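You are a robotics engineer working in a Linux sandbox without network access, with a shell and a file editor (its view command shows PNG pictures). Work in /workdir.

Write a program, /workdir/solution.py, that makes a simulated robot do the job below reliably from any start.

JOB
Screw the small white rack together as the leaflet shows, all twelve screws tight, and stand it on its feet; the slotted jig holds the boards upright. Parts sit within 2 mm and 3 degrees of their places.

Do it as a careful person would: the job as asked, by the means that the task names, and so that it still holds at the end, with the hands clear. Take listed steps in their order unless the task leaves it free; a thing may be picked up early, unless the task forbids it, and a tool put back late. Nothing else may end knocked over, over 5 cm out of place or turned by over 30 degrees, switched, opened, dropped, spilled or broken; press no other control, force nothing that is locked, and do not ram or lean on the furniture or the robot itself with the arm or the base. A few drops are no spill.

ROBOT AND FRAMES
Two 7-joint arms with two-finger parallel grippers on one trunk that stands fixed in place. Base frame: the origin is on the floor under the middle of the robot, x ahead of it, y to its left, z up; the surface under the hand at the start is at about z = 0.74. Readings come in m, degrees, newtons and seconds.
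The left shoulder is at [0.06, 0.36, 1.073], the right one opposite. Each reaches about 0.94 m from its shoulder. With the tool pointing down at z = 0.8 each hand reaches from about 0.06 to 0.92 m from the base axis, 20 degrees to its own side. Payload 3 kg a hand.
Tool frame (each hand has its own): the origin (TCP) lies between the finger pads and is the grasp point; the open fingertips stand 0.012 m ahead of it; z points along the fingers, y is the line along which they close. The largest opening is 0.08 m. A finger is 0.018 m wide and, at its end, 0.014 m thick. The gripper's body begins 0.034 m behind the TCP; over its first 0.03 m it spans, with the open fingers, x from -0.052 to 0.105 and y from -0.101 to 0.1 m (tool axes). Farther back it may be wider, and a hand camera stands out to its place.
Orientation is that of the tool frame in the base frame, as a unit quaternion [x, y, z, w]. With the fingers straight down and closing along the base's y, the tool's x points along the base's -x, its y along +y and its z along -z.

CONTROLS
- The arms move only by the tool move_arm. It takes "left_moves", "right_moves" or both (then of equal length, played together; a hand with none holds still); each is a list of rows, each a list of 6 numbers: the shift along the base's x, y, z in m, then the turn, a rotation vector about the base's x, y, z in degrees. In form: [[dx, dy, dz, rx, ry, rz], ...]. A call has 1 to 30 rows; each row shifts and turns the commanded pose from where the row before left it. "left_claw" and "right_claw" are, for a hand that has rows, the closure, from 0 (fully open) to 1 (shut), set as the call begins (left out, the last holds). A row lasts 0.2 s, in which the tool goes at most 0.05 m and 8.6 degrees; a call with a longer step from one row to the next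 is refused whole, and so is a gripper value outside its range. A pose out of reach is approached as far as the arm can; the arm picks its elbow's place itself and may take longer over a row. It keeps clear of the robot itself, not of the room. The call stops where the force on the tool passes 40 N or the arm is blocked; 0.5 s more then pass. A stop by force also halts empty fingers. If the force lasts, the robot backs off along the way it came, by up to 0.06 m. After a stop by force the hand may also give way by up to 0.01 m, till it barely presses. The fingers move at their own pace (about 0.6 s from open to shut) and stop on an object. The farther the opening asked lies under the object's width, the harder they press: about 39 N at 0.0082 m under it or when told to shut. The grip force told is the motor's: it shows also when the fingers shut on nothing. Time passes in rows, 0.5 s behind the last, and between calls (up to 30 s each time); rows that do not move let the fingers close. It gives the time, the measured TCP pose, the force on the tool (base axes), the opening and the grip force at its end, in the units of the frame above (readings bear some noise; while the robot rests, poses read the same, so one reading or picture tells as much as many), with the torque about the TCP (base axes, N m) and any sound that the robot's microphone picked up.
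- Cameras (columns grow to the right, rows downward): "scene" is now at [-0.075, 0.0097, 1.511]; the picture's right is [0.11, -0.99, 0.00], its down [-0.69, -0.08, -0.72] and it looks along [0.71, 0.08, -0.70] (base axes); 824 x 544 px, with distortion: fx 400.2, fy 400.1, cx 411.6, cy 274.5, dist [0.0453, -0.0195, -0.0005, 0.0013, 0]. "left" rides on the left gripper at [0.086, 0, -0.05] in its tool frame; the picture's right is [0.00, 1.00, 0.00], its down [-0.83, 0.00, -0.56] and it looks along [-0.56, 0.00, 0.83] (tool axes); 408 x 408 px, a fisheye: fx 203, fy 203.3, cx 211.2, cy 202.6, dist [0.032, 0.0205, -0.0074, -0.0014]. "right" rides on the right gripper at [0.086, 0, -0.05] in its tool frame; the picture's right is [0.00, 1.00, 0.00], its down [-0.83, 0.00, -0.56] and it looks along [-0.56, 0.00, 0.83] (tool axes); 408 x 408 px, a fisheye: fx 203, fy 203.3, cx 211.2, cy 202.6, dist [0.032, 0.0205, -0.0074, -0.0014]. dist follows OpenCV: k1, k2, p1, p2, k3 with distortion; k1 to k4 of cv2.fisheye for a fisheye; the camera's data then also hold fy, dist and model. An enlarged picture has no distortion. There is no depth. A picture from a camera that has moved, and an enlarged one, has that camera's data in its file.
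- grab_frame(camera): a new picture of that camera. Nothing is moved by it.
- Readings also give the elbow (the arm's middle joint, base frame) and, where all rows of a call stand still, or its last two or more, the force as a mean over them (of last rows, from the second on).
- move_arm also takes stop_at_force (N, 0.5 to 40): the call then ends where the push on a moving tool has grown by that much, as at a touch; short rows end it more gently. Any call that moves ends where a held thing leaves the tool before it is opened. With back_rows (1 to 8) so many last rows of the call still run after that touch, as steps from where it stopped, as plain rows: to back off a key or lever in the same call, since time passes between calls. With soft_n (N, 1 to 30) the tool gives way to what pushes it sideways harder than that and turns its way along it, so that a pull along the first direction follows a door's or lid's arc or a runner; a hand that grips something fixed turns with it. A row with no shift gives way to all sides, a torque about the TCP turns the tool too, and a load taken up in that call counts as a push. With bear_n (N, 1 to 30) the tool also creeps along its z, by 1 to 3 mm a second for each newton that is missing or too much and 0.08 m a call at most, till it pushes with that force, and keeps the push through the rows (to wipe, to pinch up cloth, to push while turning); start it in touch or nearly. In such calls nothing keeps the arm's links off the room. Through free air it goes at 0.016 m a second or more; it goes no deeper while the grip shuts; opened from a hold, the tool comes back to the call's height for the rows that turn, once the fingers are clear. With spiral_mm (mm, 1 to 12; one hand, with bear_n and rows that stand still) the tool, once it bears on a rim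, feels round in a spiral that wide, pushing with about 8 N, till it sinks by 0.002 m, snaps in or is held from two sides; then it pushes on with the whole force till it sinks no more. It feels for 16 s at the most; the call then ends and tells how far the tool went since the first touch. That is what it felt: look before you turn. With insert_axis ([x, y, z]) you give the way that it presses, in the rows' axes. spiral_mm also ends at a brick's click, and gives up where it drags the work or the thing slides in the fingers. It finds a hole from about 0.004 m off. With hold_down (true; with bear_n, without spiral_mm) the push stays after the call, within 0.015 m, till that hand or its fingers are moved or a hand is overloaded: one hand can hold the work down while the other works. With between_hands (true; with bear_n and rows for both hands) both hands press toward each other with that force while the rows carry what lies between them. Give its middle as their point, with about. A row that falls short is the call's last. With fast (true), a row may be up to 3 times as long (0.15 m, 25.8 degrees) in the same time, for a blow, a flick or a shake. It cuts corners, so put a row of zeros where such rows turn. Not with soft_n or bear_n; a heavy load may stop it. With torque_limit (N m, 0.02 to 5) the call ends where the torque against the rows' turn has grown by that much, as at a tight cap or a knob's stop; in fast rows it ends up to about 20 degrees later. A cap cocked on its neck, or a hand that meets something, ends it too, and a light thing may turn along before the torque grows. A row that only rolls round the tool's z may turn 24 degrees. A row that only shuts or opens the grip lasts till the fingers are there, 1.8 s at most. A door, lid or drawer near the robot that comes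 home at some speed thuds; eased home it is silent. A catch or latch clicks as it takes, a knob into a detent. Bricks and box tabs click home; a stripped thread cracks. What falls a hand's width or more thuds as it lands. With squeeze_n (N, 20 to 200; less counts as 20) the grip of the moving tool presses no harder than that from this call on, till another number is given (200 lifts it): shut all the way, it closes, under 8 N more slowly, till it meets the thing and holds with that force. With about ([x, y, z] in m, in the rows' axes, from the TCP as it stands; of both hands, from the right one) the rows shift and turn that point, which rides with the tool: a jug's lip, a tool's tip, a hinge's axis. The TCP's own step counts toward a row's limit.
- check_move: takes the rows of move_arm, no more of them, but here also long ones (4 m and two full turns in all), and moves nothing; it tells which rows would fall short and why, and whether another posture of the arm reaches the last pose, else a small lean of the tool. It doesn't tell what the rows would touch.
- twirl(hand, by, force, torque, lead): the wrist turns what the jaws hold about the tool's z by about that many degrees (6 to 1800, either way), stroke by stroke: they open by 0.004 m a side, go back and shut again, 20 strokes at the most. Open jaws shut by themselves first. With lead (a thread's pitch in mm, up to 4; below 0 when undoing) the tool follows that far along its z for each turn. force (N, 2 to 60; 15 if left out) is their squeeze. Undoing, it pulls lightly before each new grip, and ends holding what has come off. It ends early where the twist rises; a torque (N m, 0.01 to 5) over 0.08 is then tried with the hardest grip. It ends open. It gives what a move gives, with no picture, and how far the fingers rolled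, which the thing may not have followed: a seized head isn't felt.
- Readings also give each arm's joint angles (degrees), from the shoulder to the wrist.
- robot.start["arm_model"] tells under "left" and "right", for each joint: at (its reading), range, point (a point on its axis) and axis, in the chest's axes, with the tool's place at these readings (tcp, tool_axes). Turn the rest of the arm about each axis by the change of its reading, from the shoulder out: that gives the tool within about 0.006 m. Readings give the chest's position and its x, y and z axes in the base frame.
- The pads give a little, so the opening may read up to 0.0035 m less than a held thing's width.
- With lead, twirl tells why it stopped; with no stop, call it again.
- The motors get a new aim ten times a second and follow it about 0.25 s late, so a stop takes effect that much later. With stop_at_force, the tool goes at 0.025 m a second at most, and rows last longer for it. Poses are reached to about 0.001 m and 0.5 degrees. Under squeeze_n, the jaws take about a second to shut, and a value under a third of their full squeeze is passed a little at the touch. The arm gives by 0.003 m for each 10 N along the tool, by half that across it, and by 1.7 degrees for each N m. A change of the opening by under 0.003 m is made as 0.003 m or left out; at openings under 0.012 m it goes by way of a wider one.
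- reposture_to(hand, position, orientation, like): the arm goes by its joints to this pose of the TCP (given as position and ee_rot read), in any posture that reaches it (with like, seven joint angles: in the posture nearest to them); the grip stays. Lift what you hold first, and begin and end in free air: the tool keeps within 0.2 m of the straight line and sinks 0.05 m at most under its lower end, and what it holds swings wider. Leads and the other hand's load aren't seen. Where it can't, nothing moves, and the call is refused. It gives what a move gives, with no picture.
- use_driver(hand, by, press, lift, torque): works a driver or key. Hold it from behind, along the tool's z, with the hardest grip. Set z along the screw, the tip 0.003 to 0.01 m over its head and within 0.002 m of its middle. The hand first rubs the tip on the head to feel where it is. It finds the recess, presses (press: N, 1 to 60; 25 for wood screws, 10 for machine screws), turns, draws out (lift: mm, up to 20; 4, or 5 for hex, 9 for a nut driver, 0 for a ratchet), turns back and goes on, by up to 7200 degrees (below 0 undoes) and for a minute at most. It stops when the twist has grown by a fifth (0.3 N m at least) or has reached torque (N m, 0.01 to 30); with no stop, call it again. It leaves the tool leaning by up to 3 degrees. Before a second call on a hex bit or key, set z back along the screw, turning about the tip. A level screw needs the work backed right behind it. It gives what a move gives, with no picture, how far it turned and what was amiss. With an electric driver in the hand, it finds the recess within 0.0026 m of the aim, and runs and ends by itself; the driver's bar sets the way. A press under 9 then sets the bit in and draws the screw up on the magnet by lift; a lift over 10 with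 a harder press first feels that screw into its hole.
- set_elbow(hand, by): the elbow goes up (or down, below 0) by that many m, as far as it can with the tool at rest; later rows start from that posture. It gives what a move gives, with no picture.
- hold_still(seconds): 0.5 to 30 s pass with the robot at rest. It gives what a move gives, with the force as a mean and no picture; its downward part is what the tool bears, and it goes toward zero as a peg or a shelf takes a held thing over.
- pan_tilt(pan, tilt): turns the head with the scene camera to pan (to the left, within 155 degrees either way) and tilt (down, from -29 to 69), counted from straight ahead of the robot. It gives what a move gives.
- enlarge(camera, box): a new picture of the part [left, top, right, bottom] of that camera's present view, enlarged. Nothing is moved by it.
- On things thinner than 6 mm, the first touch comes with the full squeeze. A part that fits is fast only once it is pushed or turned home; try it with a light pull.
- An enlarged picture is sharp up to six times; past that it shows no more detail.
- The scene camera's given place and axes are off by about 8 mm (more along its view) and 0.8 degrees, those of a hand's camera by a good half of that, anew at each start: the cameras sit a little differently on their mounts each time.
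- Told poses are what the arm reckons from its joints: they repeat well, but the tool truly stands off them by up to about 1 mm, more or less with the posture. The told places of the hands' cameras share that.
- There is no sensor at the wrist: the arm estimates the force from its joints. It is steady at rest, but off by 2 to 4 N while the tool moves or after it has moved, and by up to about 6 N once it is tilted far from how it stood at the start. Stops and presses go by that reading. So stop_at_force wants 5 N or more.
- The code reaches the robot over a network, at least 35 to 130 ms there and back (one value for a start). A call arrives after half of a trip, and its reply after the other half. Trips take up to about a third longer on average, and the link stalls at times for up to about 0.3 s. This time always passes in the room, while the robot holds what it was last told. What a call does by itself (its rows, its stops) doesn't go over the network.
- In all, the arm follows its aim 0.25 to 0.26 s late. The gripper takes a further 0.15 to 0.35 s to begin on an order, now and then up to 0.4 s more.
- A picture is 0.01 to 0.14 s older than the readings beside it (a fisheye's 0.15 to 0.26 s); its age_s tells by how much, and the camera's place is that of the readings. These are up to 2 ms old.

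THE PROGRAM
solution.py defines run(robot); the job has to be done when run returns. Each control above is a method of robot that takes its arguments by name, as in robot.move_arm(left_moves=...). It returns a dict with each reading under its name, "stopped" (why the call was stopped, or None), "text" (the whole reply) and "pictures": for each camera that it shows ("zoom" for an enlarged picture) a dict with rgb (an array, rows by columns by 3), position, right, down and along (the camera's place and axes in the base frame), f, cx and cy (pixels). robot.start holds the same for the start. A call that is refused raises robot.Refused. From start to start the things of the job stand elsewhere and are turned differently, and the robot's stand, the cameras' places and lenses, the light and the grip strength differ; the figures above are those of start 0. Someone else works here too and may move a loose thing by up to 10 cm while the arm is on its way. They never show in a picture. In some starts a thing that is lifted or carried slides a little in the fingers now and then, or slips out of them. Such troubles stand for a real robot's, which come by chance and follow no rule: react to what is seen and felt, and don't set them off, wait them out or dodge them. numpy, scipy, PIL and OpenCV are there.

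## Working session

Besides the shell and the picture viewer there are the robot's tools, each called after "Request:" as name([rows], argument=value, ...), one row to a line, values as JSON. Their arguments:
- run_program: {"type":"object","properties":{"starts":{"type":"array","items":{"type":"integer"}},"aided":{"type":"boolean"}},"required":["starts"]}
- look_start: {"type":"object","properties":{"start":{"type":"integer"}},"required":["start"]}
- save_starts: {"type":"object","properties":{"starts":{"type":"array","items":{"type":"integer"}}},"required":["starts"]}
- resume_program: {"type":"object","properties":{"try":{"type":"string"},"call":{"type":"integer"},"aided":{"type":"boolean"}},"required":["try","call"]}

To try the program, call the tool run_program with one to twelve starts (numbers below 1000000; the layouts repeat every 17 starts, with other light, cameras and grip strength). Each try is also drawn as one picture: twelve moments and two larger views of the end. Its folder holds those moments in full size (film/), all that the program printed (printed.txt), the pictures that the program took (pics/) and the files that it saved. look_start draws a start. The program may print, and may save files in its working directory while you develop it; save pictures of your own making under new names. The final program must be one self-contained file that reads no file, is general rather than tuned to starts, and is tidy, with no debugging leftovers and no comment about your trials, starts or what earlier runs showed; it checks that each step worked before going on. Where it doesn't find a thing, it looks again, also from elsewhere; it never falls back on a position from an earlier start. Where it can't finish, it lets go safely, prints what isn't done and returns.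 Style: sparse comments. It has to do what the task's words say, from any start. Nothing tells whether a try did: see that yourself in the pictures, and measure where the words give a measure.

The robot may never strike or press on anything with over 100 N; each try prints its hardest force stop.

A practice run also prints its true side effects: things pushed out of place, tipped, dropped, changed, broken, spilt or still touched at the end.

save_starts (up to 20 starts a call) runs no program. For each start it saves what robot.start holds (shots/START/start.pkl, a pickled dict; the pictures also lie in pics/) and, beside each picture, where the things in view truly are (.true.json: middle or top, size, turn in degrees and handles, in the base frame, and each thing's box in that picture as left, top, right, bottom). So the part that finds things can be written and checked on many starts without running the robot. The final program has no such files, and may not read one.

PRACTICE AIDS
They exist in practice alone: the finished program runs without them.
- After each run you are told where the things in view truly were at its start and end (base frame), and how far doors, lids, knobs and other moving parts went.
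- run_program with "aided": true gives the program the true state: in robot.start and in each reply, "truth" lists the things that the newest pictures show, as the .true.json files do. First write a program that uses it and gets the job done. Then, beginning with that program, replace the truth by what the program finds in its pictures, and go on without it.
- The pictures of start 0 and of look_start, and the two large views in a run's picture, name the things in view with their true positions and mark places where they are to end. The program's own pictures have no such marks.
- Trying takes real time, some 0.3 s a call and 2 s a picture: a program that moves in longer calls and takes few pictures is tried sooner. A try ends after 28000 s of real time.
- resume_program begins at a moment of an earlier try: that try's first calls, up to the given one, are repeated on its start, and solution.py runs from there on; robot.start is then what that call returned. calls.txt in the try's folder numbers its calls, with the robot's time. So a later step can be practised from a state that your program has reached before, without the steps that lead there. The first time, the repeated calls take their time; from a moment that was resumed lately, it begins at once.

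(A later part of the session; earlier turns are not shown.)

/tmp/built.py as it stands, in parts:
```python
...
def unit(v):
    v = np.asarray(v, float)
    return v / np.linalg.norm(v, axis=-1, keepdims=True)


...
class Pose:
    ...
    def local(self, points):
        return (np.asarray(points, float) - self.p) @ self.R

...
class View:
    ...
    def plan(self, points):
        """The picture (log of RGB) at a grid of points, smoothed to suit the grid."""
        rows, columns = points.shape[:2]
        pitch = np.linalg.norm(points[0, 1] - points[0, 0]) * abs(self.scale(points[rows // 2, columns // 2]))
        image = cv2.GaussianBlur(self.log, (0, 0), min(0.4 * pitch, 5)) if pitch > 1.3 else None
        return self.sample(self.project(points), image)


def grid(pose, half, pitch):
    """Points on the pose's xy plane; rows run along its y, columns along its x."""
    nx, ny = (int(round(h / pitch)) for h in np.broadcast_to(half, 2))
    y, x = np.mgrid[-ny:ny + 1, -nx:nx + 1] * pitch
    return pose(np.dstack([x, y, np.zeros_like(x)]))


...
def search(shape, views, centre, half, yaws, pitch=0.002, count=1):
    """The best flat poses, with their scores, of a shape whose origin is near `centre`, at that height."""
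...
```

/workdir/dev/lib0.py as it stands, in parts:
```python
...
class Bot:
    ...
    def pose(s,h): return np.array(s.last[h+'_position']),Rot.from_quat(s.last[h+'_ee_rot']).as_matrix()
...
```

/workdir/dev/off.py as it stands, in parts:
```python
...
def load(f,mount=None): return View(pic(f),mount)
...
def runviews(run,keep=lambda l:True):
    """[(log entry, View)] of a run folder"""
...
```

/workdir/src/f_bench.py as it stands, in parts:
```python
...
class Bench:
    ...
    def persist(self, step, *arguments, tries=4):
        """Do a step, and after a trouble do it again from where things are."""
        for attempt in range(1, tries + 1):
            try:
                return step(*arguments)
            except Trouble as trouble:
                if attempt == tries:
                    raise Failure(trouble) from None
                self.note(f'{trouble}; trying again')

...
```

Request:
run_program(starts=[92,93,94,95,96,97,98,99,100,101,102,103], aided=true)

```text
start 92: the program ran to its end; ended at 2142 s after 1516 calls; force stops 1, the hardest at 40 N; side effects: none; picture: runs/055_start92/film.png
truly, at the start (base frame, m): small ladder frame middle [0.722, 0.014, 0.747], turned 79.0 degrees; small shelf board middle [0.842, 0.465, 0.795], turned -2.0 degrees; small shelf board middle [0.84, 0.415, 0.795], turned -2.0 degrees; small shelf board middle [0.838, 0.365, 0.795], turned -2.0 degrees; small ladder frame middle [0.876, 0.261, 0.765], turned -177.0 degrees; black screw middle [0.681, -0.185, 0.743], turned -136.0 degrees; electric cross screwdriver middle [0.922, -0.256, 0.901], turned -90.0 degrees; cross screwdriver middle [0.924, -0.345, 0.843], turned -90.0 degrees; slotted jig middle [0.89, 0.005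, 0.76], turned -89.0 degrees; way bar (green end pushed in: it drives in; red: o middle [0.917, -0.256, 0.85], slid to 0.005 (shut -0.005, open 0.005); screw holder middle [0.83, -0.3, 0.775], turned -90.0 degrees; shelf board insert middle [0.838, 0.34, 0.755], turned -92.0 degrees; electric cross screwdriver shaft middle [0.923, -0.255, 0.797], turned to -0.1 degrees (shut 0.0, open 360.0)
truly, at the end (base frame, m): small ladder frame middle [0.722, -0.089, 0.895], turned 89.0 degrees; small shelf board middle [0.722, 0.003, 0.975], turned 90.0 degrees; small shelf board middle [0.722, 0.003, 0.875], turned 90.0 degrees; small shelf board middle [0.722, 0.003, 0.775], turned 90.0 degrees; small ladder frame middle [0.722, 0.095, 0.895], turned 122.0 degrees; black screw middle [0.75, -0.08, 0.975], turned -180.0 degrees; desk fan speed dial middle [0.4, -0.795, 0.997], turned to 0.0 degrees (shut 0.0, open 120.0); desk fan middle [0.4, -0.865, 1.149], turned -180.0 degrees
truly, parts that move: way bar (green end pushed in: it drives in; red: o slides from -5 (shut) to 5 (open) mm: 5 at the start, 5 to 5 on the way, 5 at the end; electric cross screwdriver shaft turns from 0 (shut) to 360 (open) degrees: -0.1 at the start, -33406.9 to -0.1 on the way, -33406.9 at the end; desk fan speed dial turns from 0 (shut) to 120 (open) degrees: 0 at the start, 0 to 0 on the way, 0 at the end
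DONE

start 93: the program ran to its end; ended at 2085 s after 1642 calls; force stops 1, the hardest at 40 N; side effects: none; picture: runs/055_start93/film.png
truly, at the start (base frame, m): small ladder frame middle [0.637, -0.01, 0.747], turned 86.0 degrees; small shelf board middle [0.735, 0.438, 0.795], turned -1.0 degrees; small shelf board middle [0.734, 0.388, 0.795], turned -1.0 degrees; small shelf board middle [0.733, 0.338, 0.795], turned -1.0 degrees; small ladder frame middle [0.731, 0.231, 0.765], turned -1.0 degrees; black screw middle [0.753, -0.359, 0.751], turned -15.0 degrees; black screw middle [0.557, -0.261, 0.743], turned 163.0 degrees; black screw middle [0.61, -0.189, 0.743], turned 159.0 degrees; black screw middle [0.765, -0.286, 0.751], turned 31.0 degrees; black screw middle [0.586, -0.408, 0.743], turned 67.0 degrees; slotted jig middle [0.804, 0.009, 0.76], turned -86.0 degrees; shelf board insert middle [0.732, 0.313, 0.755], turned -91.0 degrees; cross screwdriver middle [0.824, -0.345, 0.843], turned -90.0 degrees; screw holder middle [0.73, -0.3, 0.775], turned -90.0 degrees; desk fan speed dial middle [0.3, -0.795, 0.997], turned to 0.0 degrees (shut 0.0, open 120.0); electric cross screwdriver middle [0.822, -0.256, 0.901], turned -90.0 degrees
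truly, at the end (base frame, m): small ladder frame middle [0.622, -0.1, 0.895], turned 89.0 degrees; small shelf board middle [0.622, -0.008, 0.975], turned 90.0 degrees; small shelf board middle [0.622, -0.008, 0.875], turned 90.0 degrees; small shelf board middle [0.622, -0.009, 0.775], turned 90.0 degrees; small ladder frame middle [0.623, 0.084, 0.895], turned 110.0 degrees; black screw middle [0.594, 0.075, 0.775], turned 180.0 degrees; black screw middle [0.594, 0.076, 0.975], turned 173.0 degrees; black screw middle [0.594, -0.092, 0.775], turned 180.0 degrees; black screw middle [0.65, -0.093, 0.775], turned -2.0 degrees; black screw middle [0.65, -0.092, 0.975], turned 0.0 degrees; desk fan speed dial middle [0.3, -0.795, 0.997], turned to 0.0 degrees (shut 0.0, open 120.0); desk fan middle [0.3, -0.865, 1.149], turned -180.0 degrees
truly, parts that move: desk fan speed dial turns from 0 (shut) to 120 (open) degrees: 0 at the start, 0 to 0 on the way, 0 at the end; way bar (green end pushed in: it drives in; red: o slides from -5 (shut) to 5 (open) mm: 5 at the start, 5 to 5 on the way, 5 at the end; electric cross screwdriver shaft turns from 0 (shut) to 360 (open) degrees: -0.1 at the start, -32689.5 to -0.1 on the way, -32689.5 at the end
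DONE

start 94: the program ran to its end; ended at 5230 s after 3568 calls; force stops 1, the hardest at 40 N; side effects: none; picture: runs/055_start94/film.png
truly, at the start (base frame, m): small ladder frame middle [0.664, 0.064, 0.747], turned 93.0 degrees; small shelf board middle [0.79, 0.51, 0.795], turned 0.0 degrees; small shelf board middle [0.79, 0.46, 0.795], turned 0.0 degrees; small shelf board middle [0.79, 0.41, 0.795], turned 0.0 degrees; small ladder frame middle [0.79, 0.303, 0.765], turned 0.0 degrees; electric cross screwdriver middle [0.872, -0.206, 0.901], turned -90.0 degrees; cross screwdriver middle [0.874, -0.295, 0.843], turned -90.0 degrees; screw holder middle [0.78, -0.25, 0.775], turned -90.0 degrees; way bar (green end pushed in: it drives in; red: o middle [0.867, -0.206, 0.85], slid to 0.005 (shut -0.005, open 0.005); slotted jig middle [0.858, 0.061, 0.76], turned -95.0 degrees
truly, at the end (base frame, m): small ladder frame middle [0.66, 0.052, 0.747], turned -90.0 degrees; small shelf board middle [0.66, -0.028, 0.839], turned 91.0 degrees; small shelf board middle [0.66, 0.072, 0.839], turned 91.0 degrees; small shelf board middle [0.66, 0.172, 0.839], turned 86.0 degrees; small ladder frame middle [0.66, 0.052, 0.931], turned -90.0 degrees; black screw middle [0.828, -0.181, 0.751], turned 91.0 degrees; black screw middle [0.689, -0.028, 0.936], turned 19.0 degrees; cross screwdriver middle [0.876, -0.298, 0.843], turned -94.0 degrees; electric cross screwdriver middle [0.887, -0.206, 0.901], turned -94.0 degrees; screw holder middle [0.788, -0.246, 0.775], turned -94.0 degrees; way bar (green end pushed in: it drives in; red: o middle [0.881, -0.206, 0.851], slid to 0.005 (shut -0.005, open 0.005); electric cross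 screwdriver shaft middle [0.884, -0.207, 0.797], turned to -23293.7 degrees (shut 0.0, open 360.0); shelf board insert middle [0.79, 0.385, 0.755], turned -90.0 degrees
truly, parts that move: way bar (green end pushed in: it drives in; red: o slides from -5 (shut) to 5 (open) mm: 5 at the start, 5 to 5 on the way, 5 at the end; desk fan speed dial turns from 0 (shut) to 120 (open) degrees: 0 at the start, 0 to 0 on the way, 0 at the end; electric cross screwdriver shaft turns from 0 (shut) to 360 (open) degrees: -0.1 at the start, -23293.7 to -0.1 on the way, -23293.7 at the end
Traceback (most recent call last):
  File "solution.py", line 2692, in go
    j.persist(step,tries=tries)
    ~~~~~~~~~^^^^^^^^^^^^^^^^^^
  File "solution.py", line 1171, in persist
    return step(*arguments)
  File "solution.py", line 2461, in screw_frame
    self.persist(self.set_screw, index, tries=14)
    ~~~~~~~~~~~~^^^^^^^^^^^^^^^^^^^^^^^^^^^^^^^^^
  File "solution.py", line 1174, in persist
    raise Failure(trouble) from None
<run_path>.Failure: no screw is within reach

start 95: the program ran to its end; ended at 1758 s after 1322 calls; force stops 3, the hardest at 40 N; side effects: none; picture: runs/055_start95/film.png
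truly, at the start (base frame, m): small ladder frame middle [0.645, 0.0, 0.747], turned -90.0 degrees; small shelf board middle [0.712, 0.47, 0.795], turned 0.0 degrees; small shelf board middle [0.712, 0.42, 0.795], turned 0.0 degrees; small shelf board middle [0.712, 0.37, 0.795], turned 0.0 degrees; small ladder frame middle [0.713, 0.263, 0.765], turned 0.0 degrees; black screw middle [0.765, -0.413, 0.743], turned -64.0 degrees; black screw middle [0.589, -0.195, 0.743], turned -160.0 degrees; black screw middle [0.664, -0.181, 0.743], turned -3.0 degrees; black screw middle [0.623, -0.187, 0.743], turned -175.0 degrees; black screw middle [0.76, -0.301, 0.751], turned 169.0 degrees; black screw middle [0.766, -0.361, 0.751], turned 174.0 degrees; electric cross screwdriver middle [0.822, -0.256, 0.901], turned -90.0 degrees; cross screwdriver middle [0.824, -0.345, 0.843], turned -90.0 degrees; way bar (green end pushed in: it drives in; red: o middle [0.817, -0.256, 0.85], slid to 0.005 (shut -0.005, open 0.005); slotted jig middle [0.803, -0.024, 0.76], turned -95.0 degrees; screw holder middle [0.73, -0.3, 0.775], turned -90.0 degrees
truly, at the end (base frame, m): small ladder frame middle [0.622, -0.086, 0.895], turned 89.0 degrees; small shelf board middle [0.623, 0.006, 0.975], turned 90.0 degrees; small shelf board middle [0.623, 0.006, 0.875], turned 90.0 degrees; small shelf board middle [0.623, 0.006, 0.775], turned 90.0 degrees; small ladder frame middle [0.623, 0.098, 0.895], turned 129.0 degrees; black screw middle [0.595, 0.09, 0.775], turned 180.0 degrees; black screw middle [0.651, -0.078, 0.775], turned 0.0 degrees; black screw middle [0.594, -0.078, 0.975], turned -180.0 degrees; black screw middle [0.595, 0.09, 0.875], turned 180.0 degrees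; black screw middle [0.65, -0.078, 0.975], turned 180.0 degrees; black screw middle [0.651, 0.09, 0.775], turned 0.0 degrees; desk fan speed dial middle [0.3, -0.795, 0.997], turned to 0.0 degrees (shut 0.0, open 120.0); desk fan middle [0.3, -0.865, 1.149], turned -180.0 degrees
truly, parts that move: way bar (green end pushed in: it drives in; red: o slides from -5 (shut) to 5 (open) mm: 5 at the start, 5 to 5 on the way, 5 at the end; electric cross screwdriver shaft turns from 0 (shut) to 360 (open) degrees: -0.1 at the start, -38727.4 to -0.1 on the way, -38727.4 at the end; desk fan speed dial turns from 0 (shut) to 120 (open) degrees: 0 at the start, 0 to 0 on the way, 0 at the end
DONE

start 96: the program ran to its end; ended at 2030 s after 1442 calls; force stops 0; side effects: none; picture: runs/055_start96/film.png
truly, at the start (base frame, m): small ladder frame middle [0.695, 0.0, 0.747], turned -90.0 degrees; small shelf board middle [0.793, 0.453, 0.795], turned -2.0 degrees; small shelf board middle [0.791, 0.403, 0.795], turned -2.0 degrees; small shelf board middle [0.79, 0.353, 0.795], turned -2.0 degrees; small ladder frame middle [0.752, 0.241, 0.764], turned 10.0 degrees; shelf board insert middle [0.789, 0.328, 0.755], turned -92.0 degrees; electric cross screwdriver middle [0.872, -0.256, 0.901], turned -90.0 degrees; screw holder middle [0.78, -0.3, 0.775], turned -90.0 degrees; cross screwdriver middle [0.874, -0.345, 0.843], turned -90.0 degrees; way bar (green end pushed in: it drives in; red: o middle [0.867, -0.256, 0.85], slid to 0.005 (shut -0.005, open 0.005)
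truly, at the end (base frame, m): small ladder frame middle [0.673, -0.097, 0.895], turned 94.0 degrees; small shelf board middle [0.673, -0.005, 0.975], turned 90.0 degrees; small shelf board middle [0.673, -0.005, 0.875], turned 90.0 degrees; small shelf board middle [0.673, -0.005, 0.775], turned 90.0 degrees; small ladder frame middle [0.673, 0.087, 0.895], turned 20.0 degrees; desk fan speed dial middle [0.35, -0.795, 0.997], turned to 0.0 degrees (shut 0.0, open 120.0); desk fan middle [0.35, -0.865, 1.149], turned -180.0 degrees
truly, parts that move: way bar (green end pushed in: it drives in; red: o slides from -5 (shut) to 5 (open) mm: 5 at the start, 5 to 5 on the way, 5 at the end; desk fan speed dial turns from 0 (shut) to 120 (open) degrees: 0 at the start, 0 to 0 on the way, 0 at the end; electric cross screwdriver shaft turns from 0 (shut) to 360 (open) degrees: -0.1 at the start, -35233.9 to -0.1 on the way, -35233.9 at the end
DONE

start 97: the program ran to its end; ended at 1556 s after 1161 calls; force stops 1, the hardest at 40 N; side effects: none; picture: runs/055_start97/film.png
truly, at the start (base frame, m): small ladder frame middle [0.645, 0.0, 0.747], turned -90.0 degrees; small shelf board middle [0.734, 0.46, 0.795], turned -5.0 degrees; small shelf board middle [0.73, 0.41, 0.795], turned -5.0 degrees; small shelf board middle [0.726, 0.36, 0.795], turned -5.0 degrees; small ladder frame middle [0.756, 0.26, 0.765], turned 173.0 degrees; black screw middle [0.641, -0.189, 0.743], turned -16.0 degrees; electric cross screwdriver middle [0.822, -0.256, 0.901], turned -90.0 degrees; way bar (green end pushed in: it drives in; red: o middle [0.817, -0.256, 0.85], slid to 0.005 (shut -0.005, open 0.005); cross screwdriver middle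 [0.824, -0.345, 0.843], turned -90.0 degrees; screw holder middle [0.73, -0.3, 0.775], turned -90.0 degrees; slotted jig middle [0.795, -0.003, 0.76], turned -93.0 degrees
truly, at the end (base frame, m): small ladder frame middle [0.624, -0.095, 0.895], turned 91.0 degrees; small shelf board middle [0.624, -0.003, 0.975], turned 90.0 degrees; small shelf board middle [0.624, -0.003, 0.875], turned 90.0 degrees; small shelf board middle [0.624, -0.003, 0.775], turned 90.0 degrees; small ladder frame middle [0.624, 0.089, 0.895], turned 38.0 degrees; desk fan middle [0.3, -0.865, 1.149], turned -180.0 degrees
truly, parts that move: way bar (green end pushed in: it drives in; red: o slides from -5 (shut) to 5 (open) mm: 5 at the start, 5 to 5 on the way, 5 at the end; electric cross screwdriver shaft turns from 0 (shut) to 360 (open) degrees: -0.1 at the start, -32832.2 to -0.1 on the way, -32832.2 at the end
DONE

start 98: the program ran to its end; ended at 2211 s after 1604 calls; force stops 0; side effects: none; picture: runs/055_start98/film.png
truly, at the start (base frame, m): small ladder frame middle [0.695, 0.0, 0.747], turned -90.0 degrees; small shelf board middle [0.793, 0.463, 0.795], turned -1.0 degrees; small shelf board middle [0.792, 0.413, 0.795], turned -1.0 degrees; small shelf board middle [0.79, 0.363, 0.795], turned -1.0 degrees; small ladder frame middle [0.788, 0.256, 0.765], turned -1.0 degrees; black screw middle [0.661, -0.419, 0.743], turned -118.0 degrees; screw holder middle [0.78, -0.3, 0.775], turned -90.0 degrees; shelf board insert middle [0.79, 0.338, 0.755], turned -91.0 degrees; electric cross screwdriver middle [0.872, -0.256, 0.901], turned -90.0 degrees; cross screwdriver middle [0.874, -0.345, 0.843], turned -90.0 degrees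; way bar (green end pushed in: it drives in; red: o middle [0.867, -0.256, 0.85], slid to 0.005 (shut -0.005, open 0.005); slotted jig middle [0.847, 0.024, 0.76], turned -88.0 degrees
truly, at the end (base frame, m): small ladder frame middle [0.67, -0.088, 0.895], turned 86.0 degrees; small shelf board middle [0.67, 0.004, 0.975], turned 90.0 degrees; small shelf board middle [0.67, 0.004, 0.875], turned 90.0 degrees; small shelf board middle [0.67, 0.004, 0.775], turned 90.0 degrees; small ladder frame middle [0.671, 0.096, 0.895], turned 155.0 degrees; desk fan middle [0.35, -0.865, 1.149], turned -180.0 degrees
truly, parts that move: way bar (green end pushed in: it drives in; red: o slides from -5 (shut) to 5 (open) mm: 5 at the start, 5 to 5 on the way, 5 at the end; electric cross screwdriver shaft turns from 0 (shut) to 360 (open) degrees: -0.1 at the start, -39028.8 to -0.1 on the way, -39028.8 at the end
DONE

start 99: the program ran to its end; ended at 1940 s after 1390 calls; force stops 3, the hardest at 40 N; side effects: none; picture: runs/055_start99/film.png
truly, at the start (base frame, m): small ladder frame middle [0.645, 0.05, 0.747], turned -90.0 degrees; small shelf board middle [0.758, 0.499, 0.795], turned 1.0 degrees; small shelf board middle [0.759, 0.449, 0.795], turned 1.0 degrees; small shelf board middle [0.759, 0.399, 0.795], turned 1.0 degrees; small ladder frame middle [0.726, 0.299, 0.765], turned 177.0 degrees; black screw middle [0.66, -0.137, 0.743], turned -113.0 degrees; black screw middle [0.616, -0.273, 0.763], turned -90.0 degrees; black screw middle [0.769, -0.247, 0.751], turned -89.0 degrees; black screw middle [0.748, -0.275, 0.751], turned 43.0 degrees; black screw middle [0.768, -0.312, 0.751], turned 128.0 degrees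; shelf board insert middle [0.76, 0.374, 0.755], turned -89.0 degrees; slotted jig middle [0.789, 0.045, 0.76], turned -88.0 degrees; screw holder middle [0.73, -0.25, 0.775], turned -90.0 degrees; electric cross screwdriver middle [0.822, -0.206, 0.901], turned -90.0 degrees; cross screwdriver middle [0.824, -0.295, 0.843], turned -90.0 degrees; way bar (green end pushed in: it drives in; red: o middle [0.817, -0.206, 0.85], slid to 0.005 (shut -0.005, open 0.005)
truly, at the end (base frame, m): small ladder frame middle [0.623, -0.048, 0.895], turned 90.0 degrees; small shelf board middle [0.623, 0.044, 0.975], turned 90.0 degrees; small shelf board middle [0.623, 0.044, 0.875], turned 90.0 degrees; small shelf board middle [0.623, 0.044, 0.775], turned 90.0 degrees; small ladder frame middle [0.622, 0.136, 0.895], turned 102.0 degrees; black screw middle [0.595, 0.128, 0.975], turned 178.0 degrees; black screw middle [0.651, 0.128, 0.974], turned -180.0 degrees; black screw middle [0.651, -0.04, 0.775], turned -180.0 degrees; black screw middle [0.651, 0.128, 0.775], turned -180.0 degrees; black screw middle [0.595, 0.128, 0.775], turned -180.0 degrees; desk fan speed dial middle [0.3, -0.745, 0.997], turned to 0.0 degrees (shut 0.0, open 120.0); desk fan middle [0.3, -0.815, 1.149], turned -180.0 degrees
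truly, parts that move: way bar (green end pushed in: it drives in; red: o slides from -5 (shut) to 5 (open) mm: 5 at the start, 5 to 5 on the way, 5 at the end; electric cross screwdriver shaft turns from 0 (shut) to 360 (open) degrees: -0.1 at the start, -32946 to -0.1 on the way, -32946 at the end; desk fan speed dial turns from 0 (shut) to 120 (open) degrees: 0 at the start, 0 to 0 on the way, 0 at the end
DONE

start 100: the program ran to its end; ended at 1843 s after 1328 calls; force stops 1, the hardest at 42 N; side effects: dr power is still touched; picture: runs/055_start100/film.png
truly, at the start (base frame, m): small ladder frame middle [0.645, 0.0, 0.747], turned -90.0 degrees; small shelf board middle [0.718, 0.454, 0.795], turned 2.0 degrees; small shelf board middle [0.72, 0.404, 0.795], turned 2.0 degrees; small shelf board middle [0.722, 0.354, 0.795], turned 2.0 degrees; small ladder frame middle [0.727, 0.247, 0.765], turned 2.0 degrees; black screw middle [0.75, -0.347, 0.751], turned 108.0 degrees; black screw middle [0.586, -0.185, 0.743], turned 117.0 degrees; black screw middle [0.625, -0.179, 0.743], turned -170.0 degrees; black screw middle [0.651, -0.195, 0.743], turned 175.0 degrees; black screw middle [0.68, -0.19, 0.743], turned 115.0 degrees; electric cross screwdriver middle [0.822, -0.256, 0.901], turned -90.0 degrees; cross screwdriver middle [0.824, -0.345, 0.843], turned -90.0 degrees; screw holder middle [0.73, -0.3, 0.775], turned -90.0 degrees; shelf board insert middle [0.723, 0.329, 0.755], turned -88.0 degrees; way bar (green end pushed in: it drives in; red: o middle [0.817, -0.256, 0.85], slid to 0.005 (shut -0.005, open 0.005); electric cross screwdriver shaft middle [0.823, -0.255, 0.797], turned to -0.1 degrees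 (shut 0.0, open 360.0)
truly, at the end (base frame, m): small ladder frame middle [0.614, -0.002, 0.747], turned -91.0 degrees; small shelf board middle [0.613, -0.082, 0.839], turned 87.0 degrees; small shelf board middle [0.615, 0.018, 0.839], turned 89.0 degrees; small shelf board middle [0.617, 0.118, 0.839], turned 80.0 degrees; small ladder frame middle [0.615, -0.002, 0.931], turned -91.0 degrees; black screw middle [0.587, 0.019, 0.936], turned -6.0 degrees; black screw middle [0.642, -0.083, 0.937], turned -1.0 degrees; black screw middle [0.586, -0.081, 0.936], turned 33.0 degrees; black screw middle [0.643, 0.018, 0.936], turned 4.0 degrees; black screw middle [0.587, 0.018, 0.755], turned 45.0 degrees; black screw middle [0.589, 0.118, 0.755], turned 147.0 degrees; black screw middle [0.641, -0.082, 0.755], turned 121.0 degrees; electric cross screwdriver middle [0.593, 0.006, 1.117], turned -70.0 degrees; way bar (green end pushed in: it drives in; red: o middle [0.583, -0.003, 1.068], slid to 0.005 (shut -0.005, open 0.005); electric cross screwdriver shaft middle [0.582, -0.009, 1.015], turned to -22363.5 degrees (shut 0.0, open 360.0); slotted jig middle [0.795, -0.029, 0.76], turned -85.0 degrees
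truly, parts that move: way bar (green end pushed in: it drives in; red: o slides from -5 (shut) to 5 (open) mm: 5 at the start, 5 to 5 on the way, 5 at the end; electric cross screwdriver shaft turns from 0 (shut) to 360 (open) degrees: -0.1 at the start, -22363.5 to -0.1 on the way, -22363.5 at the end
Traceback (most recent call last):
  File "solution.py", line 2692, in go
    j.persist(step,tries=tries)
    ~~~~~~~~~^^^^^^^^^^^^^^^^^^
  File "solution.py", line 1171, in persist
    return step(*arguments)
  File "solution.py", line 2464, in screw_frame
    self.persist(self.drive, index, tries=6)
    ~~~~~~~~~~~~^^^^^^^^^^^^^^^^^^^^^^^^^^^^
  File "solution.py", line 1174, in persist
    raise Failure(trouble) from None
<run_path>.Failure: the tip of the bit does not show

start 101: the program ran to its end; ended at 2074 s after 1574 calls; force stops 5, the hardest at 50 N; side effects: none; picture: runs/055_start101/film.png
truly, at the start (base frame, m): small ladder frame middle [0.597, -0.078, 0.747], turned -92.0 degrees; small shelf board middle [0.736, 0.413, 0.795], turned -2.0 degrees; small shelf board middle [0.734, 0.363, 0.795], turned -2.0 degrees; small shelf board middle [0.733, 0.313, 0.795], turned -2.0 degrees; small ladder frame middle [0.75, 0.189, 0.765], turned 171.0 degrees; black screw middle [0.591, -0.468, 0.743], turned 136.0 degrees; black screw middle [0.614, -0.327, 0.763], turned -90.0 degrees; slotted jig middle [0.782, -0.052, 0.76], turned -93.0 degrees; electric cross screwdriver middle [0.822, -0.306, 0.901], turned -90.0 degrees; way bar (green end pushed in: it drives in; red: o middle [0.817, -0.306, 0.85], slid to 0.005 (shut -0.005, open 0.005); cross screwdriver middle [0.824, -0.395, 0.843], turned -90.0 degrees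; screw holder middle [0.73, -0.35, 0.775], turned -90.0 degrees; shelf board insert middle [0.732, 0.288, 0.755], turned -92.0 degrees; electric cross screwdriver shaft middle [0.823, -0.305, 0.797], turned to -0.1 degrees (shut 0.0, open 360.0); rack leaflet middle [1.056, -0.017, 0.873], turned -83.0 degrees
truly, at the end (base frame, m): small ladder frame middle [0.622, -0.14, 0.895], turned 89.0 degrees; small shelf board middle [0.623, -0.048, 0.975], turned 90.0 degrees; small shelf board middle [0.623, -0.048, 0.875], turned 90.0 degrees; small shelf board middle [0.623, -0.049, 0.775], turned 90.0 degrees; small ladder frame middle [0.624, 0.044, 0.895], turned 106.0 degrees; black screw middle [0.652, 0.035, 0.975], turned 179.0 degrees; black screw middle [0.594, -0.132, 0.775], turned 179.0 degrees; electric cross screwdriver middle [0.82, -0.319, 0.901], turned -90.0 degrees; cross screwdriver middle [0.823, -0.408, 0.843], turned -90.0 degrees; screw holder middle [0.729, -0.366, 0.775], turned -89.0 degrees
truly, parts that move: way bar (green end pushed in: it drives in; red: o slides from -5 (shut) to 5 (open) mm: 5 at the start, 5 to 5 on the way, 5 at the end; electric cross screwdriver shaft turns from 0 (shut) to 360 (open) degrees: -0.1 at the start, -39331.7 to -0.1 on the way, -39331.7 at the end
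DONE

start 102: the program ran to its end; ended at 1970 s after 1444 calls; force stops 0; side effects: none; picture: runs/055_start102/film.png
truly, at the start (base frame, m): small ladder frame middle [0.645, 0.1, 0.747], turned -90.0 degrees; small shelf board middle [0.732, 0.559, 0.795], turned 3.0 degrees; small shelf board middle [0.735, 0.509, 0.795], turned 3.0 degrees; small shelf board middle [0.738, 0.459, 0.795], turned 3.0 degrees; small ladder frame middle [0.725, 0.346, 0.765], turned 174.0 degrees; electric cross screwdriver middle [0.822, -0.156, 0.901], turned -90.0 degrees; screw holder middle [0.73, -0.2, 0.775], turned -90.0 degrees; cross screwdriver middle [0.824, -0.245, 0.843], turned -90.0 degrees; way bar (green end pushed in: it drives in; red: o middle [0.817, -0.156, 0.85], slid to 0.005 (shut -0.005, open 0.005)
truly, at the end (base frame, m): small ladder frame middle [0.624, 0.003, 0.895], turned 89.0 degrees; small shelf board middle [0.624, 0.095, 0.975], turned 90.0 degrees; small shelf board middle [0.624, 0.095, 0.875], turned 90.0 degrees; small shelf board middle [0.624, 0.095, 0.775], turned 90.0 degrees; small ladder frame middle [0.625, 0.187, 0.895], turned 140.0 degrees; black screw middle [0.596, 0.011, 0.975], turned 0.0 degrees; desk fan speed dial middle [0.3, -0.695, 0.997], turned to 0.0 degrees (shut 0.0, open 120.0); desk fan middle [0.3, -0.765, 1.149], turned -180.0 degrees; desk fan vanes middle [0.3, -0.723, 1.215], turned to 0.0 degrees (shut 0.0, open 180.0)
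truly, parts that move: way bar (green end pushed in: it drives in; red: o slides from -5 (shut) to 5 (open) mm: 5 at the start, 5 to 5 on the way, 5 at the end; desk fan speed dial turns from 0 (shut) to 120 (open) degrees: 0 at the start, 0 to 0 on the way, 0 at the end; electric cross screwdriver shaft turns from 0 (shut) to 360 (open) degrees: -0.1 at the start, -33012.7 to -0.1 on the way, -33012.7 at the end; desk fan vanes turns from 0 (shut) to 180 (open) degrees: 0 at the start, 0 to 0 on the way, 0 at the end
DONE

start 103: the program ran to its end; ended at 2232 s after 1615 calls; force stops 1, the hardest at 40 N; side effects: none; picture: runs/055_start103/film.png
truly, at the start (base frame, m): small ladder frame middle [0.645, 0.0, 0.747], turned -90.0 degrees; small shelf board middle [0.75, 0.464, 0.795], turned -4.0 degrees; small shelf board middle [0.746, 0.415, 0.795], turned -4.0 degrees; small shelf board middle [0.743, 0.365, 0.795], turned -4.0 degrees; small ladder frame middle [0.735, 0.258, 0.765], turned -4.0 degrees; black screw middle [0.646, -0.18, 0.743], turned 124.0 degrees; cross screwdriver middle [0.824, -0.345, 0.843], turned -90.0 degrees; electric cross screwdriver middle [0.822, -0.256, 0.901], turned -90.0 degrees; screw holder middle [0.73, -0.3, 0.775], turned -90.0 degrees; way bar (green end pushed in: it drives in; red: o middle [0.817, -0.256, 0.85], slid to 0.005 (shut -0.005, open 0.005); electric cross screwdriver shaft middle [0.823, -0.255, 0.797], turned to -0.1 degrees (shut 0.0, open 360.0); slotted jig middle [0.787, 0.015, 0.76], turned -91.0 degrees; shelf board insert middle [0.741, 0.34, 0.755], turned -94.0 degrees
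truly, at the end (base frame, m): small ladder frame middle [0.623, -0.094, 0.895], turned 89.0 degrees; small shelf board middle [0.623, -0.002, 0.975], turned 90.0 degrees; small shelf board middle [0.623, -0.002, 0.875], turned 90.0 degrees; small shelf board middle [0.623, -0.002, 0.775], turned 90.0 degrees; small ladder frame middle [0.623, 0.09, 0.895], turned 139.0 degrees; black screw middle [0.596, -0.086, 0.975], turned 0.0 degrees; desk fan middle [0.3, -0.865, 1.149], turned -180.0 degrees
truly, parts that move: way bar (green end pushed in: it drives in; red: o slides from -5 (shut) to 5 (open) mm: 5 at the start, 5 to 5 on the way, 5 at the end; electric cross screwdriver shaft turns from 0 (shut) to 360 (open) degrees: -0.1 at the start, -34536.7 to -0.1 on the way, -34536.7 at the end
DONE
```

```bash
cd /workdir; for s in 92 93 94 95 96 97 98 99 100 101 102 103; do echo "== $s rakes $(grep -c ' raked ' runs/055_start$s/notes.txt) sweeps $(grep -c ' sweep ' runs/055_start$s/notes.txt)"; grep -h "trying again" runs/055_start$s/notes.txt | sed 's/^ *//' | cut -c1-90 | awk '{ $1=""; $2=""; print }' | sed 's/; trying again//' | sort | uniq -c | sort -rn | head -8 | tr -s ' ' | tr '\n' ';'; echo; done
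```

```text
== 92 rakes 2 sweeps 1
 1 the hole is not where it was; 1 the fingers missed the screw;
== 93 rakes 2 sweeps 0
 4 the bit does not find the recess; 3 the screw has rolled;
== 94 rakes 29 sweeps 0
 12 no screw is within reach; 5 the screw is not where it was; 2 the screw has rolled; 2 the fingers missed the screw; 2 stopped in row 5 (right hand): the force on the tool changed by as much as was; 2 stopped in row 5 (right hand): the force on the tool changed by as much as wa; 2 stopped in row 4 (right hand): the force on the tool changed by as much as was;
== 95 rakes 2 sweeps 0
 1 the screw does not go home;
== 96 rakes 5 sweeps 0
 2 the screw has rolled; 1 the hole is not where it was; 1 the fingers missed the screw;
== 97 rakes 0 sweeps 0
 5 the screw has rolled; 1 the hole is not where it was;
== 98 rakes 5 sweeps 0
 1 the screw has rolled; 1 the right arm fell short by 30 mm, 2 degrees; 1 the right arm fell short by 16 mm, 1 degrees; 1 the right arm fell short by 15 mm, 2 degrees;
== 99 rakes 2 sweeps 0
 1 the screw is not where it was; 1 the hole is not where it was; 1 the fingers missed the screw;
== 100 rakes 2 sweeps 0
 3 the frame is not felt under the bit; 1 the tip of the bit does not show; 1 the screw has rolled; 1 the fingers missed the screw; 1 the bit does not find the recess;
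== 101 rakes 1 sweeps 4
 2 the screw has rolled; 1 the screw is not where it was; 1 the screw does not go home; 1 the fingers missed the screw;
== 102 rakes 5 sweeps 0
 1 the hole is not where it was; 1 the fingers missed the screw;
== 103 rakes 2 sweeps 0
 2 the screw has rolled; 1 the screw slipped from the right hand; 1 the bit does not find the recess;
```

```bash
cd /workdir; tail -45 runs/055_start100/notes.txt | grep -v " elbow " | sed 's/np.float64//g' | cut -c1-150
```

```text
1659.0 #1190 pinch [[1.0, 0.0, 8.0], [-29.0, 0.0, 10.0]] -8
1666.2 #1193 spot 1.0 [ 0.6594 -0.2091  0.    ] 0
1671.2 #1197 down [0.8338 0.0475 0.3459]
1674.1 #1199 width 0.0067
1684.5 #1205 pivoted [ -1.6  23.4   8.4 143.9  25.2 -13.3 -20.6]
1694.0 #1210 hole [0.1216 1.2011 0.8304] [ 0.4524 -0.1162  0.6353]
1694.0 #1210 in hand 1.0 [-0.6279  0.0326  0.1416] [-0.7931  0.908   0.0093]
1698.9 #1215 in 13.176017824774068 0.013
1709.3 #1221 edges holder 202 0.82 [ 0.7304 -0.2998  0.7394] [0.   0.   0.12]
1709.3 #1221 holes holder 0 0.0 [ 0.7304 -0.2998  0.7394] [0.   0.   0.12]
1709.3 #1222 driver turn 0
1726.0 #1231 bit [ 1.41  -0.627 -0.   ]
1732.2 #1235 bit [-0.2832  0.0037  0.5694]
1735.1 #1239 stud 0 [1.9027 1.7572 0.    ] [-1.2418 -0.5475 13.8245]
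1740.5 #1244 seat [ 0.6244  0.7383 -2.8834] [ 2.8 -0.7  2. ]
1747.7 #1246 run -2.727978805266429 [ 0.9 -2.4 25.6] [-0.33, 0.07, 0.89]
1749.9 #1247 run -3.0271287081644616 [ 1.6 -2.9 24.3] [-0.15, 0.0, 0.73]
1756.5 #1254 stud 0 [0.9922 0.1274 0.    ] [ 0.0225 -0.1599  0.6587]
1758.1 #1256 bit [ 0.0947 -0.4017  0.    ]
1764.1 #1260 bit [-0.3925  0.0051  0.7865]
1767.0 #1264 stud 1 [0.293  0.1943 0.    ] [ 0.1204 -0.7367 13.5352]
1773.5 #1270 seat [-0.5069  1.0317 -3.0857] [ 1.6 -0.2  1.3]
1780.8 #1272 run -2.5409854456172054 [ 1.4 -0.7 23.4] [-0.26, 0.0, 0.71]
1783.0 #1273 run -2.741894711352777 [ 0.7 -2.1 24.4] [-0.19, 0.13, 0.79]
1789.5 #1280 stud 1 [0.6245 0.2268 0.    ] [-0.0244 -0.0749  0.7445]
1791.5 #1282 bit [ 8.5997  6.2009 -0.    ]
1798.3 #1286 bit [-3.3714  0.0404  6.8681]
1801.2 #1290 stud 2 [-1.9002  1.174   0.    ] [ 0.0898  0.324  13.3076]
1805.3 #1293 seat [-0.0157 -0.2654 -7.3066] [ 1.  -0.9  1.9]
1807.5 #1295 the bit does not find the recess; trying again
1808.7 #1297 bit [ 8.0626  4.8842 -0.    ]
1814.1 #1299 the frame is not felt under the bit; trying again
1816.1 #1303 edges second frame 253 1.0 [0.6161 0.0179 0.9385] [ -0.    -0.   -90.99]
1818.4 #1305 bit [ 9.416   4.7156 -0.    ]
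1823.7 #1307 the frame is not felt under the bit; trying again
1826.9 #1312 edges second frame 246 0.99 [0.6157 0.0179 0.9385] [ -0.    -0.   -90.94]
1829.2 #1314 bit [ 9.4857  4.0521 -0.    ]
1834.5 #1316 the frame is not felt under the bit; trying again
1836.5 #1320 edges second frame 257 1.0 [0.6158 0.0177 0.9385] [ -0.    -0.   -90.94]
1838.7 #1322 the tip of the bit does not show; trying again
1840.7 #1326 edges second frame 252 0.99 [0.6161 0.0176 0.9385] [ -0.    -0.   -90.79]
```

```bash
cd /workdir; cat /tmp/v.py; python3 /tmp/v.py 055_start100 1256,1282,1297,1305,1314,1322 | cut -c1-200; python3 - <<'E'
import pickle
L=pickle.load(open('runs/055_start100/log.pkl','rb'))
for l in L:
    if l['n'] in (1231,1256,1262,1277,1280,1282,1288,1297,1305,1314,1322):
        print(l['n'],l['width']['right'],[(t['name'][-5:],t['centre'],t.get('yaw'),t.get('tilt')) for t in l['truth'] if 'electric' in t['name']])
E
awk '$1>=1263 && $1<=1300' runs/055_start100/moves.txt | cut -c1-175
```

```text
exec(open('/workdir/dev/off.py').read())
run=glob.glob(f'/workdir/runs/{sys.argv[1]}')[0]; ns=list(map(int,sys.argv[2].split(','))); word=sys.argv[3] if len(sys.argv)>3 else None
L=pickle.load(open(f'{run}/log.pkl','rb')); fs=sorted(glob.glob(f'{run}/pics/*zoom.png'),key=lambda f:int(os.path.basename(f).split('_')[0]))[-len(L):]
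ims=[]
for l,f in zip(L,fs):
    if l['n'] in ns:
        im=cv2.imread(f); im=cv2.resize(im,(int(400*im.shape[1]/im.shape[0]),400),interpolation=cv2.INTER_AREA); cv2.putText(im,str(l['n']),(5,20),0,0.7,(0,255,255),2); ims.append(im)
        if word: print(l['n'],[(t['centre'],t.get('yaw'),t.get('tilt')) for t in l['truth'] or [] if any(w in t['name'] for w in word.split(',')) and 'size' in t])
tile(ims,3)
1231 0.042 []
1256 0.042 [('river', [0.6, 0.109, 1.121], -64.0, 1), ('shaft', [0.602, 0.11, 1.017], None, None)]
1262 0.042 [('river', [0.671, 0.053, 1.12], -65.0, 1), ('shaft', [0.673, 0.054, 1.016], None, None)]
1280 0.042 []
1282 0.042 []
1288 0.042 [('river', [0.611, -0.051, 1.116], -69.0, 2), ('shaft', [0.611, -0.054, 1.012], None, None)]
1297 0.042 [('river', [0.598, 0.01, 1.116], -71.0, 2), ('shaft', [0.598, 0.007, 1.012], None, None)]
1305 0.042 [('river', [0.596, 0.009, 1.116], -71.0, 4), ('shaft', [0.593, 0.002, 1.013], None, None)]
1314 0.042 [('river', [0.595, 0.008, 1.116], -70.0, 7), ('shaft', [0.587, -0.003, 1.013], None, None)]
1322 0.042 [('river', [0.593, 0.005, 1.117], -70.0, 10), ('shaft', [0.582, -0.009, 1.015], None, None)]
1263 move_arm r [0.6459, 0.1171, 1.1653] q [44.7, 18.8, -5.2, 91.6, -12.0, 36.7, 23.2] F [1.5, 0.0, -3.3] w 0.042  
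1265 move_arm r [0.6466, 0.1176, 1.1514] q [44.7, 19.4, -5.3, 92.7, -12.3, 35.0, 23.6] F [2.0, -0.2, -5.0] w 0.042  
1267 move_arm r [0.647, 0.1161, 1.1514] q [44.6, 19.3, -5.3, 92.9, -12.3, 34.9, 23.5] F [1.7, -0.3, -4.0] w 0.042  
1269 move_arm r [0.6457, 0.1162, 1.1515] q [44.7, 19.2, -5.3, 93.1, -12.3, 34.8, 23.6] F [2.2, -0.2, -4.2] w 0.042  
1270 move_arm r [0.6451, 0.1163, 1.1458] q [44.6, 19.2, -5.2, 94.0, -12.4, 33.6, 23.7] F [1.6, -0.2, 1.3] w 0.042  
1271 move_arm r [0.6441, 0.1158, 1.1332] q [44.4, 19.4, -5.1, 95.8, -12.7, 31.0, 23.7] F [1.6, -2.0, 19.9] w 0.042  
1272 move_arm r [0.6444, 0.1165, 1.1328] q [44.2, 19.6, -4.9, 95.7, -12.6, 31.0, 23.1] F [1.4, -0.7, 23.4] w 0.042  
1273 move_arm r [0.6445, 0.1163, 1.1326] q [44.2, 19.6, -5.0, 95.7, -12.7, 30.9, 23.2] F [0.7, -2.1, 24.4] w 0.0421  
1274 move_arm r [0.6454, 0.1165, 1.1327] q [44.5, 19.7, -5.3, 95.3, -13.0, 31.6, 24.3] F [2.7, -0.3, 7.7] w 0.0421  
1275 move_arm r [0.6453, 0.1158, 1.1469] q [44.3, 19.3, -4.9, 93.4, -12.4, 34.9, 23.9] F [1.7, -1.0, -4.1] w 0.042  
1276 move_arm r [0.6462, 0.1161, 1.1575] q [44.2, 19.2, -4.7, 91.8, -12.1, 36.8, 23.9] F [2.4, -1.1, -3.8] w 0.042  
1277 move_arm r [0.646, 0.1166, 1.1655] q [44.3, 18.8, -4.7, 91.5, -12.6, 36.8, 23.6] F [2.5, -2.3, -2.8] w 0.042  
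1279 move_arm r [0.6752, 0.0529, 1.165] q [38.5, 15.8, -4.5, 96.3, -8.2, 34.0, 15.5] F [2.8, -0.1, -2.9] w 0.042  
1281 move_arm r [0.6038, 0.0124, 1.1649] q [40.8, 1.7, -5.6, 114.5, -17.3, 31.3, 28.2] F [2.0, -1.6, -3.9] w 0.042  
1283 move_arm r [0.6122, 0.0085, 1.1436] q [40.2, 3.5, -6.0, 115.6, -17.5, 28.3, 28.1] F [1.7, 0.2, -4.2] w 0.042  
1284 move_arm r [0.6121, 0.0077, 1.1283] q [40.0, 4.3, -6.0, 116.7, -18.4, 26.6, 28.9] F [1.2, -1.7, -4.4] w 0.042 stopped in row 14 (right hand): the force on the tool change
1286 move_arm r [0.6126, 0.0081, 1.1592] q [39.9, 2.7, -5.5, 114.2, -16.7, 30.3, 27.1] F [2.6, -0.2, -4.2] w 0.042  
1287 move_arm r [0.6152, -0.0483, 1.1603] q [37.2, -1.8, -7.2, 119.0, -13.0, 30.8, 17.9] F [1.8, 0.5, -3.3] w 0.042  
1289 move_arm r [0.5904, 0.0165, 1.1583] q [39.8, 1.0, -3.4, 115.5, -18.2, 33.1, 27.8] F [1.9, 0.1, -5.0] w 0.042  
1291 move_arm r [0.5887, 0.018, 1.145] q [39.8, 1.6, -3.3, 116.7, -19.1, 31.4, 28.9] F [2.0, -0.9, -4.5] w 0.042  
1293 move_arm r [0.5882, 0.0178, 1.1349] q [39.6, 2.0, -3.3, 117.7, -19.7, 29.9, 29.5] F [1.0, -0.9, 1.9] w 0.042  
1294 move_arm r [0.5893, 0.018, 1.1416] q [39.6, 1.8, -3.2, 116.8, -19.2, 31.0, 29.1] F [2.6, -1.2, -3.7] w 0.042  
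1295 move_arm r [0.589, 0.0185, 1.154] q [39.6, 1.2, -3.0, 115.8, -18.6, 32.6, 28.3] F [2.4, -0.4, -4.8] w 0.042  
1296 move_arm r [0.6023, 0.0128, 1.1596] q [39.0, 2.3, -3.4, 113.7, -18.4, 33.7, 28.5] F [1.5, -1.4, -3.6] w 0.042  
1298 move_arm r [0.6107, 0.0104, 1.1371] q [38.4, 4.3, -3.7, 114.5, -18.9, 30.7, 28.7] F [0.8, 0.0, -4.2] w 0.042  
1299 move_arm r [0.6116, 0.01, 1.1179] q [38.3, 5.4, -3.9, 115.9, -19.9, 28.2, 29.8] F [2.2, -1.0, -3.4] w 0.042  
1300 move_arm r [0.6178, 0.0182, 1.3151] q [37.9, 2.9, -1.5, 91.3, -13.9, 53.2, 24.4] F [2.1, 0.2, -5.5] w 0.042  
```

View /tmp/a.png

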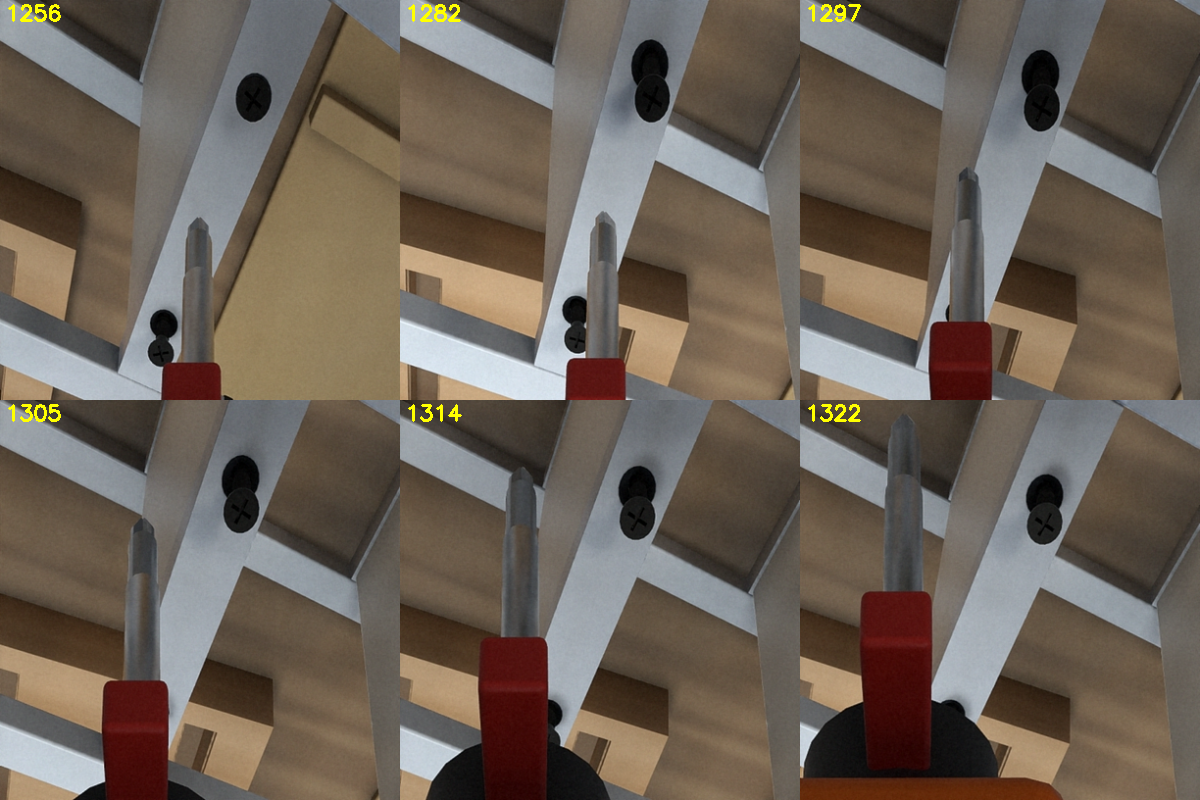

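```bash
cd /workdir; cat > /tmp/bit0.py <<'E'
exec(open('/workdir/dev/off.py').read())
import re
num=lambda s:[float(x) for x in re.findall(r'-?\d+\.?\d*(?:e-?\d+)?',s)]
D=[]
for run in sorted(glob.glob('runs/05[135]_*')):
    N=[(int(m[1]),num(m[2])) for l in open(run+'/notes.txt') if (m:=re.search(r'#(\d+) bit (\[.*)',l))]
    first={n:(v,N[i+1][1] if i+1<len(N) and N[i+1][0]-n<=5 else None) for i,(n,v) in enumerate(N) if i==0 or n-N[i-1][0]>5 or abs(v[2])<1e-3 and abs(N[i-1][1][2])>1e-3}
    for l,v in runviews(run,keep=lambda l:l['n'] in first):
        d=[Pose(p,R) for n,p,R in l['things'] if n=='driver'][0]
        side=unit(np.cross(Z,d.local(v.pose.p)))
        pts=grid(d@Pose(R=np.c_[side,Z,np.cross(side,Z)]),(0.016,0.034),0.0002)
        D.append((run[-8:],l['n'],first[l['n']],np.float16(v.plan(pts))))
pickle.dump(D,open('/tmp/bits.pkl','wb')); print(len(D),D[0][3].shape)
for r,n,(a,b),_ in D:
    if np.linalg.norm(a)>3 or b and np.linalg.norm(b)>2.5: print(r,n,np.round(a,1),b and np.round(b,1))
E
python3 /tmp/bit0.py; grep -n "def grid" -A10 src/*.py | head -16
```

```text
415 (341, 161, 3)
_start68 1618 [-3.  -0.5  0. ] [-0.3  0.   0.5]
_start69 1377 [-3.1  0.3  0. ] [-0.  0.  0.]
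_start70 666 [-0.7  0.6 -0. ] [-1.1  0.   2.2]
_start72 656 [-3.2 -0.2  0. ] [-0.1 -0.   0.2]
_start73 1979 [-4.3 -0.   0. ] [-0.1 -0.   0.2]
_start74 1500 [-3.6  0.1  0. ] [-0.4 -0.   0.7]
_start76 1306 [3.  2.2 0. ] [-0.1  0.   0.2]
_start79 966 [-3.1  0.9  0. ] [-0.2 -0.   0.3]
_start84 886 [-2.3  2.3  0. ] [-0.2 -0.   0.3]
_start84 1343 [-3.2  0.7  0. ] [-0.2 -0.   0.3]
_start85 1663 [-3.1 -0.9  0. ] [-0.3  0.   0.7]
_start89 773 [-3.9 -0.5  0. ] [-0.1  0.   0.2]
start100 1282 [ 8.6  6.2 -0. ] [-3.4  0.   6.9]
start100 1297 [ 8.1  4.9 -0. ] None
start100 1305 [ 9.4  4.7 -0. ] None
start100 1314 [ 9.5  4.1 -0. ] None
start103 1516 [-3.   0.3  0. ] [-0.3  0.   0.5]
_start92 677 [-3.6  0.   0. ] [-0.3  0.   0.6]
_start92 728 [-2.8 -1.   0. ] [-0.1  0.   0.2]
_start94 1092 [ 0.5  0.2 -0. ] [-1.5 -0.   2.5]
_start95 1132 [-3.9 -0.3 -0. ] [-0.2 -0.   0.3]
_start96 747 [-1.5 -0.8 -0. ] [-1.6  0.   3.3]
_start96 1270 [-3.6  0.1 -0. ] [-0.3  0.   0.5]
_start96 1297 [-1.1  0.4 -0. ] [-1.4  0.   2.8]
_start98 1531 [-3.2 -0.3  0. ] [ 0.1 -0.  -0.2]
src/c_view.py:52:def grid(pose, half, pitch):
src/c_view.py-53-    """Points on the pose's xy plane; rows run along its y, columns along its x."""
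src/c_view.py-54-    nx, ny = (int(round(h / pitch)) for h in np.broadcast_to(half, 2))
src/c_view.py-55-    y, x = np.mgrid[-ny:ny + 1, -nx:nx + 1] * pitch
src/c_view.py-56-    return pose(np.dstack([x, y, np.zeros_like(x)]))
```

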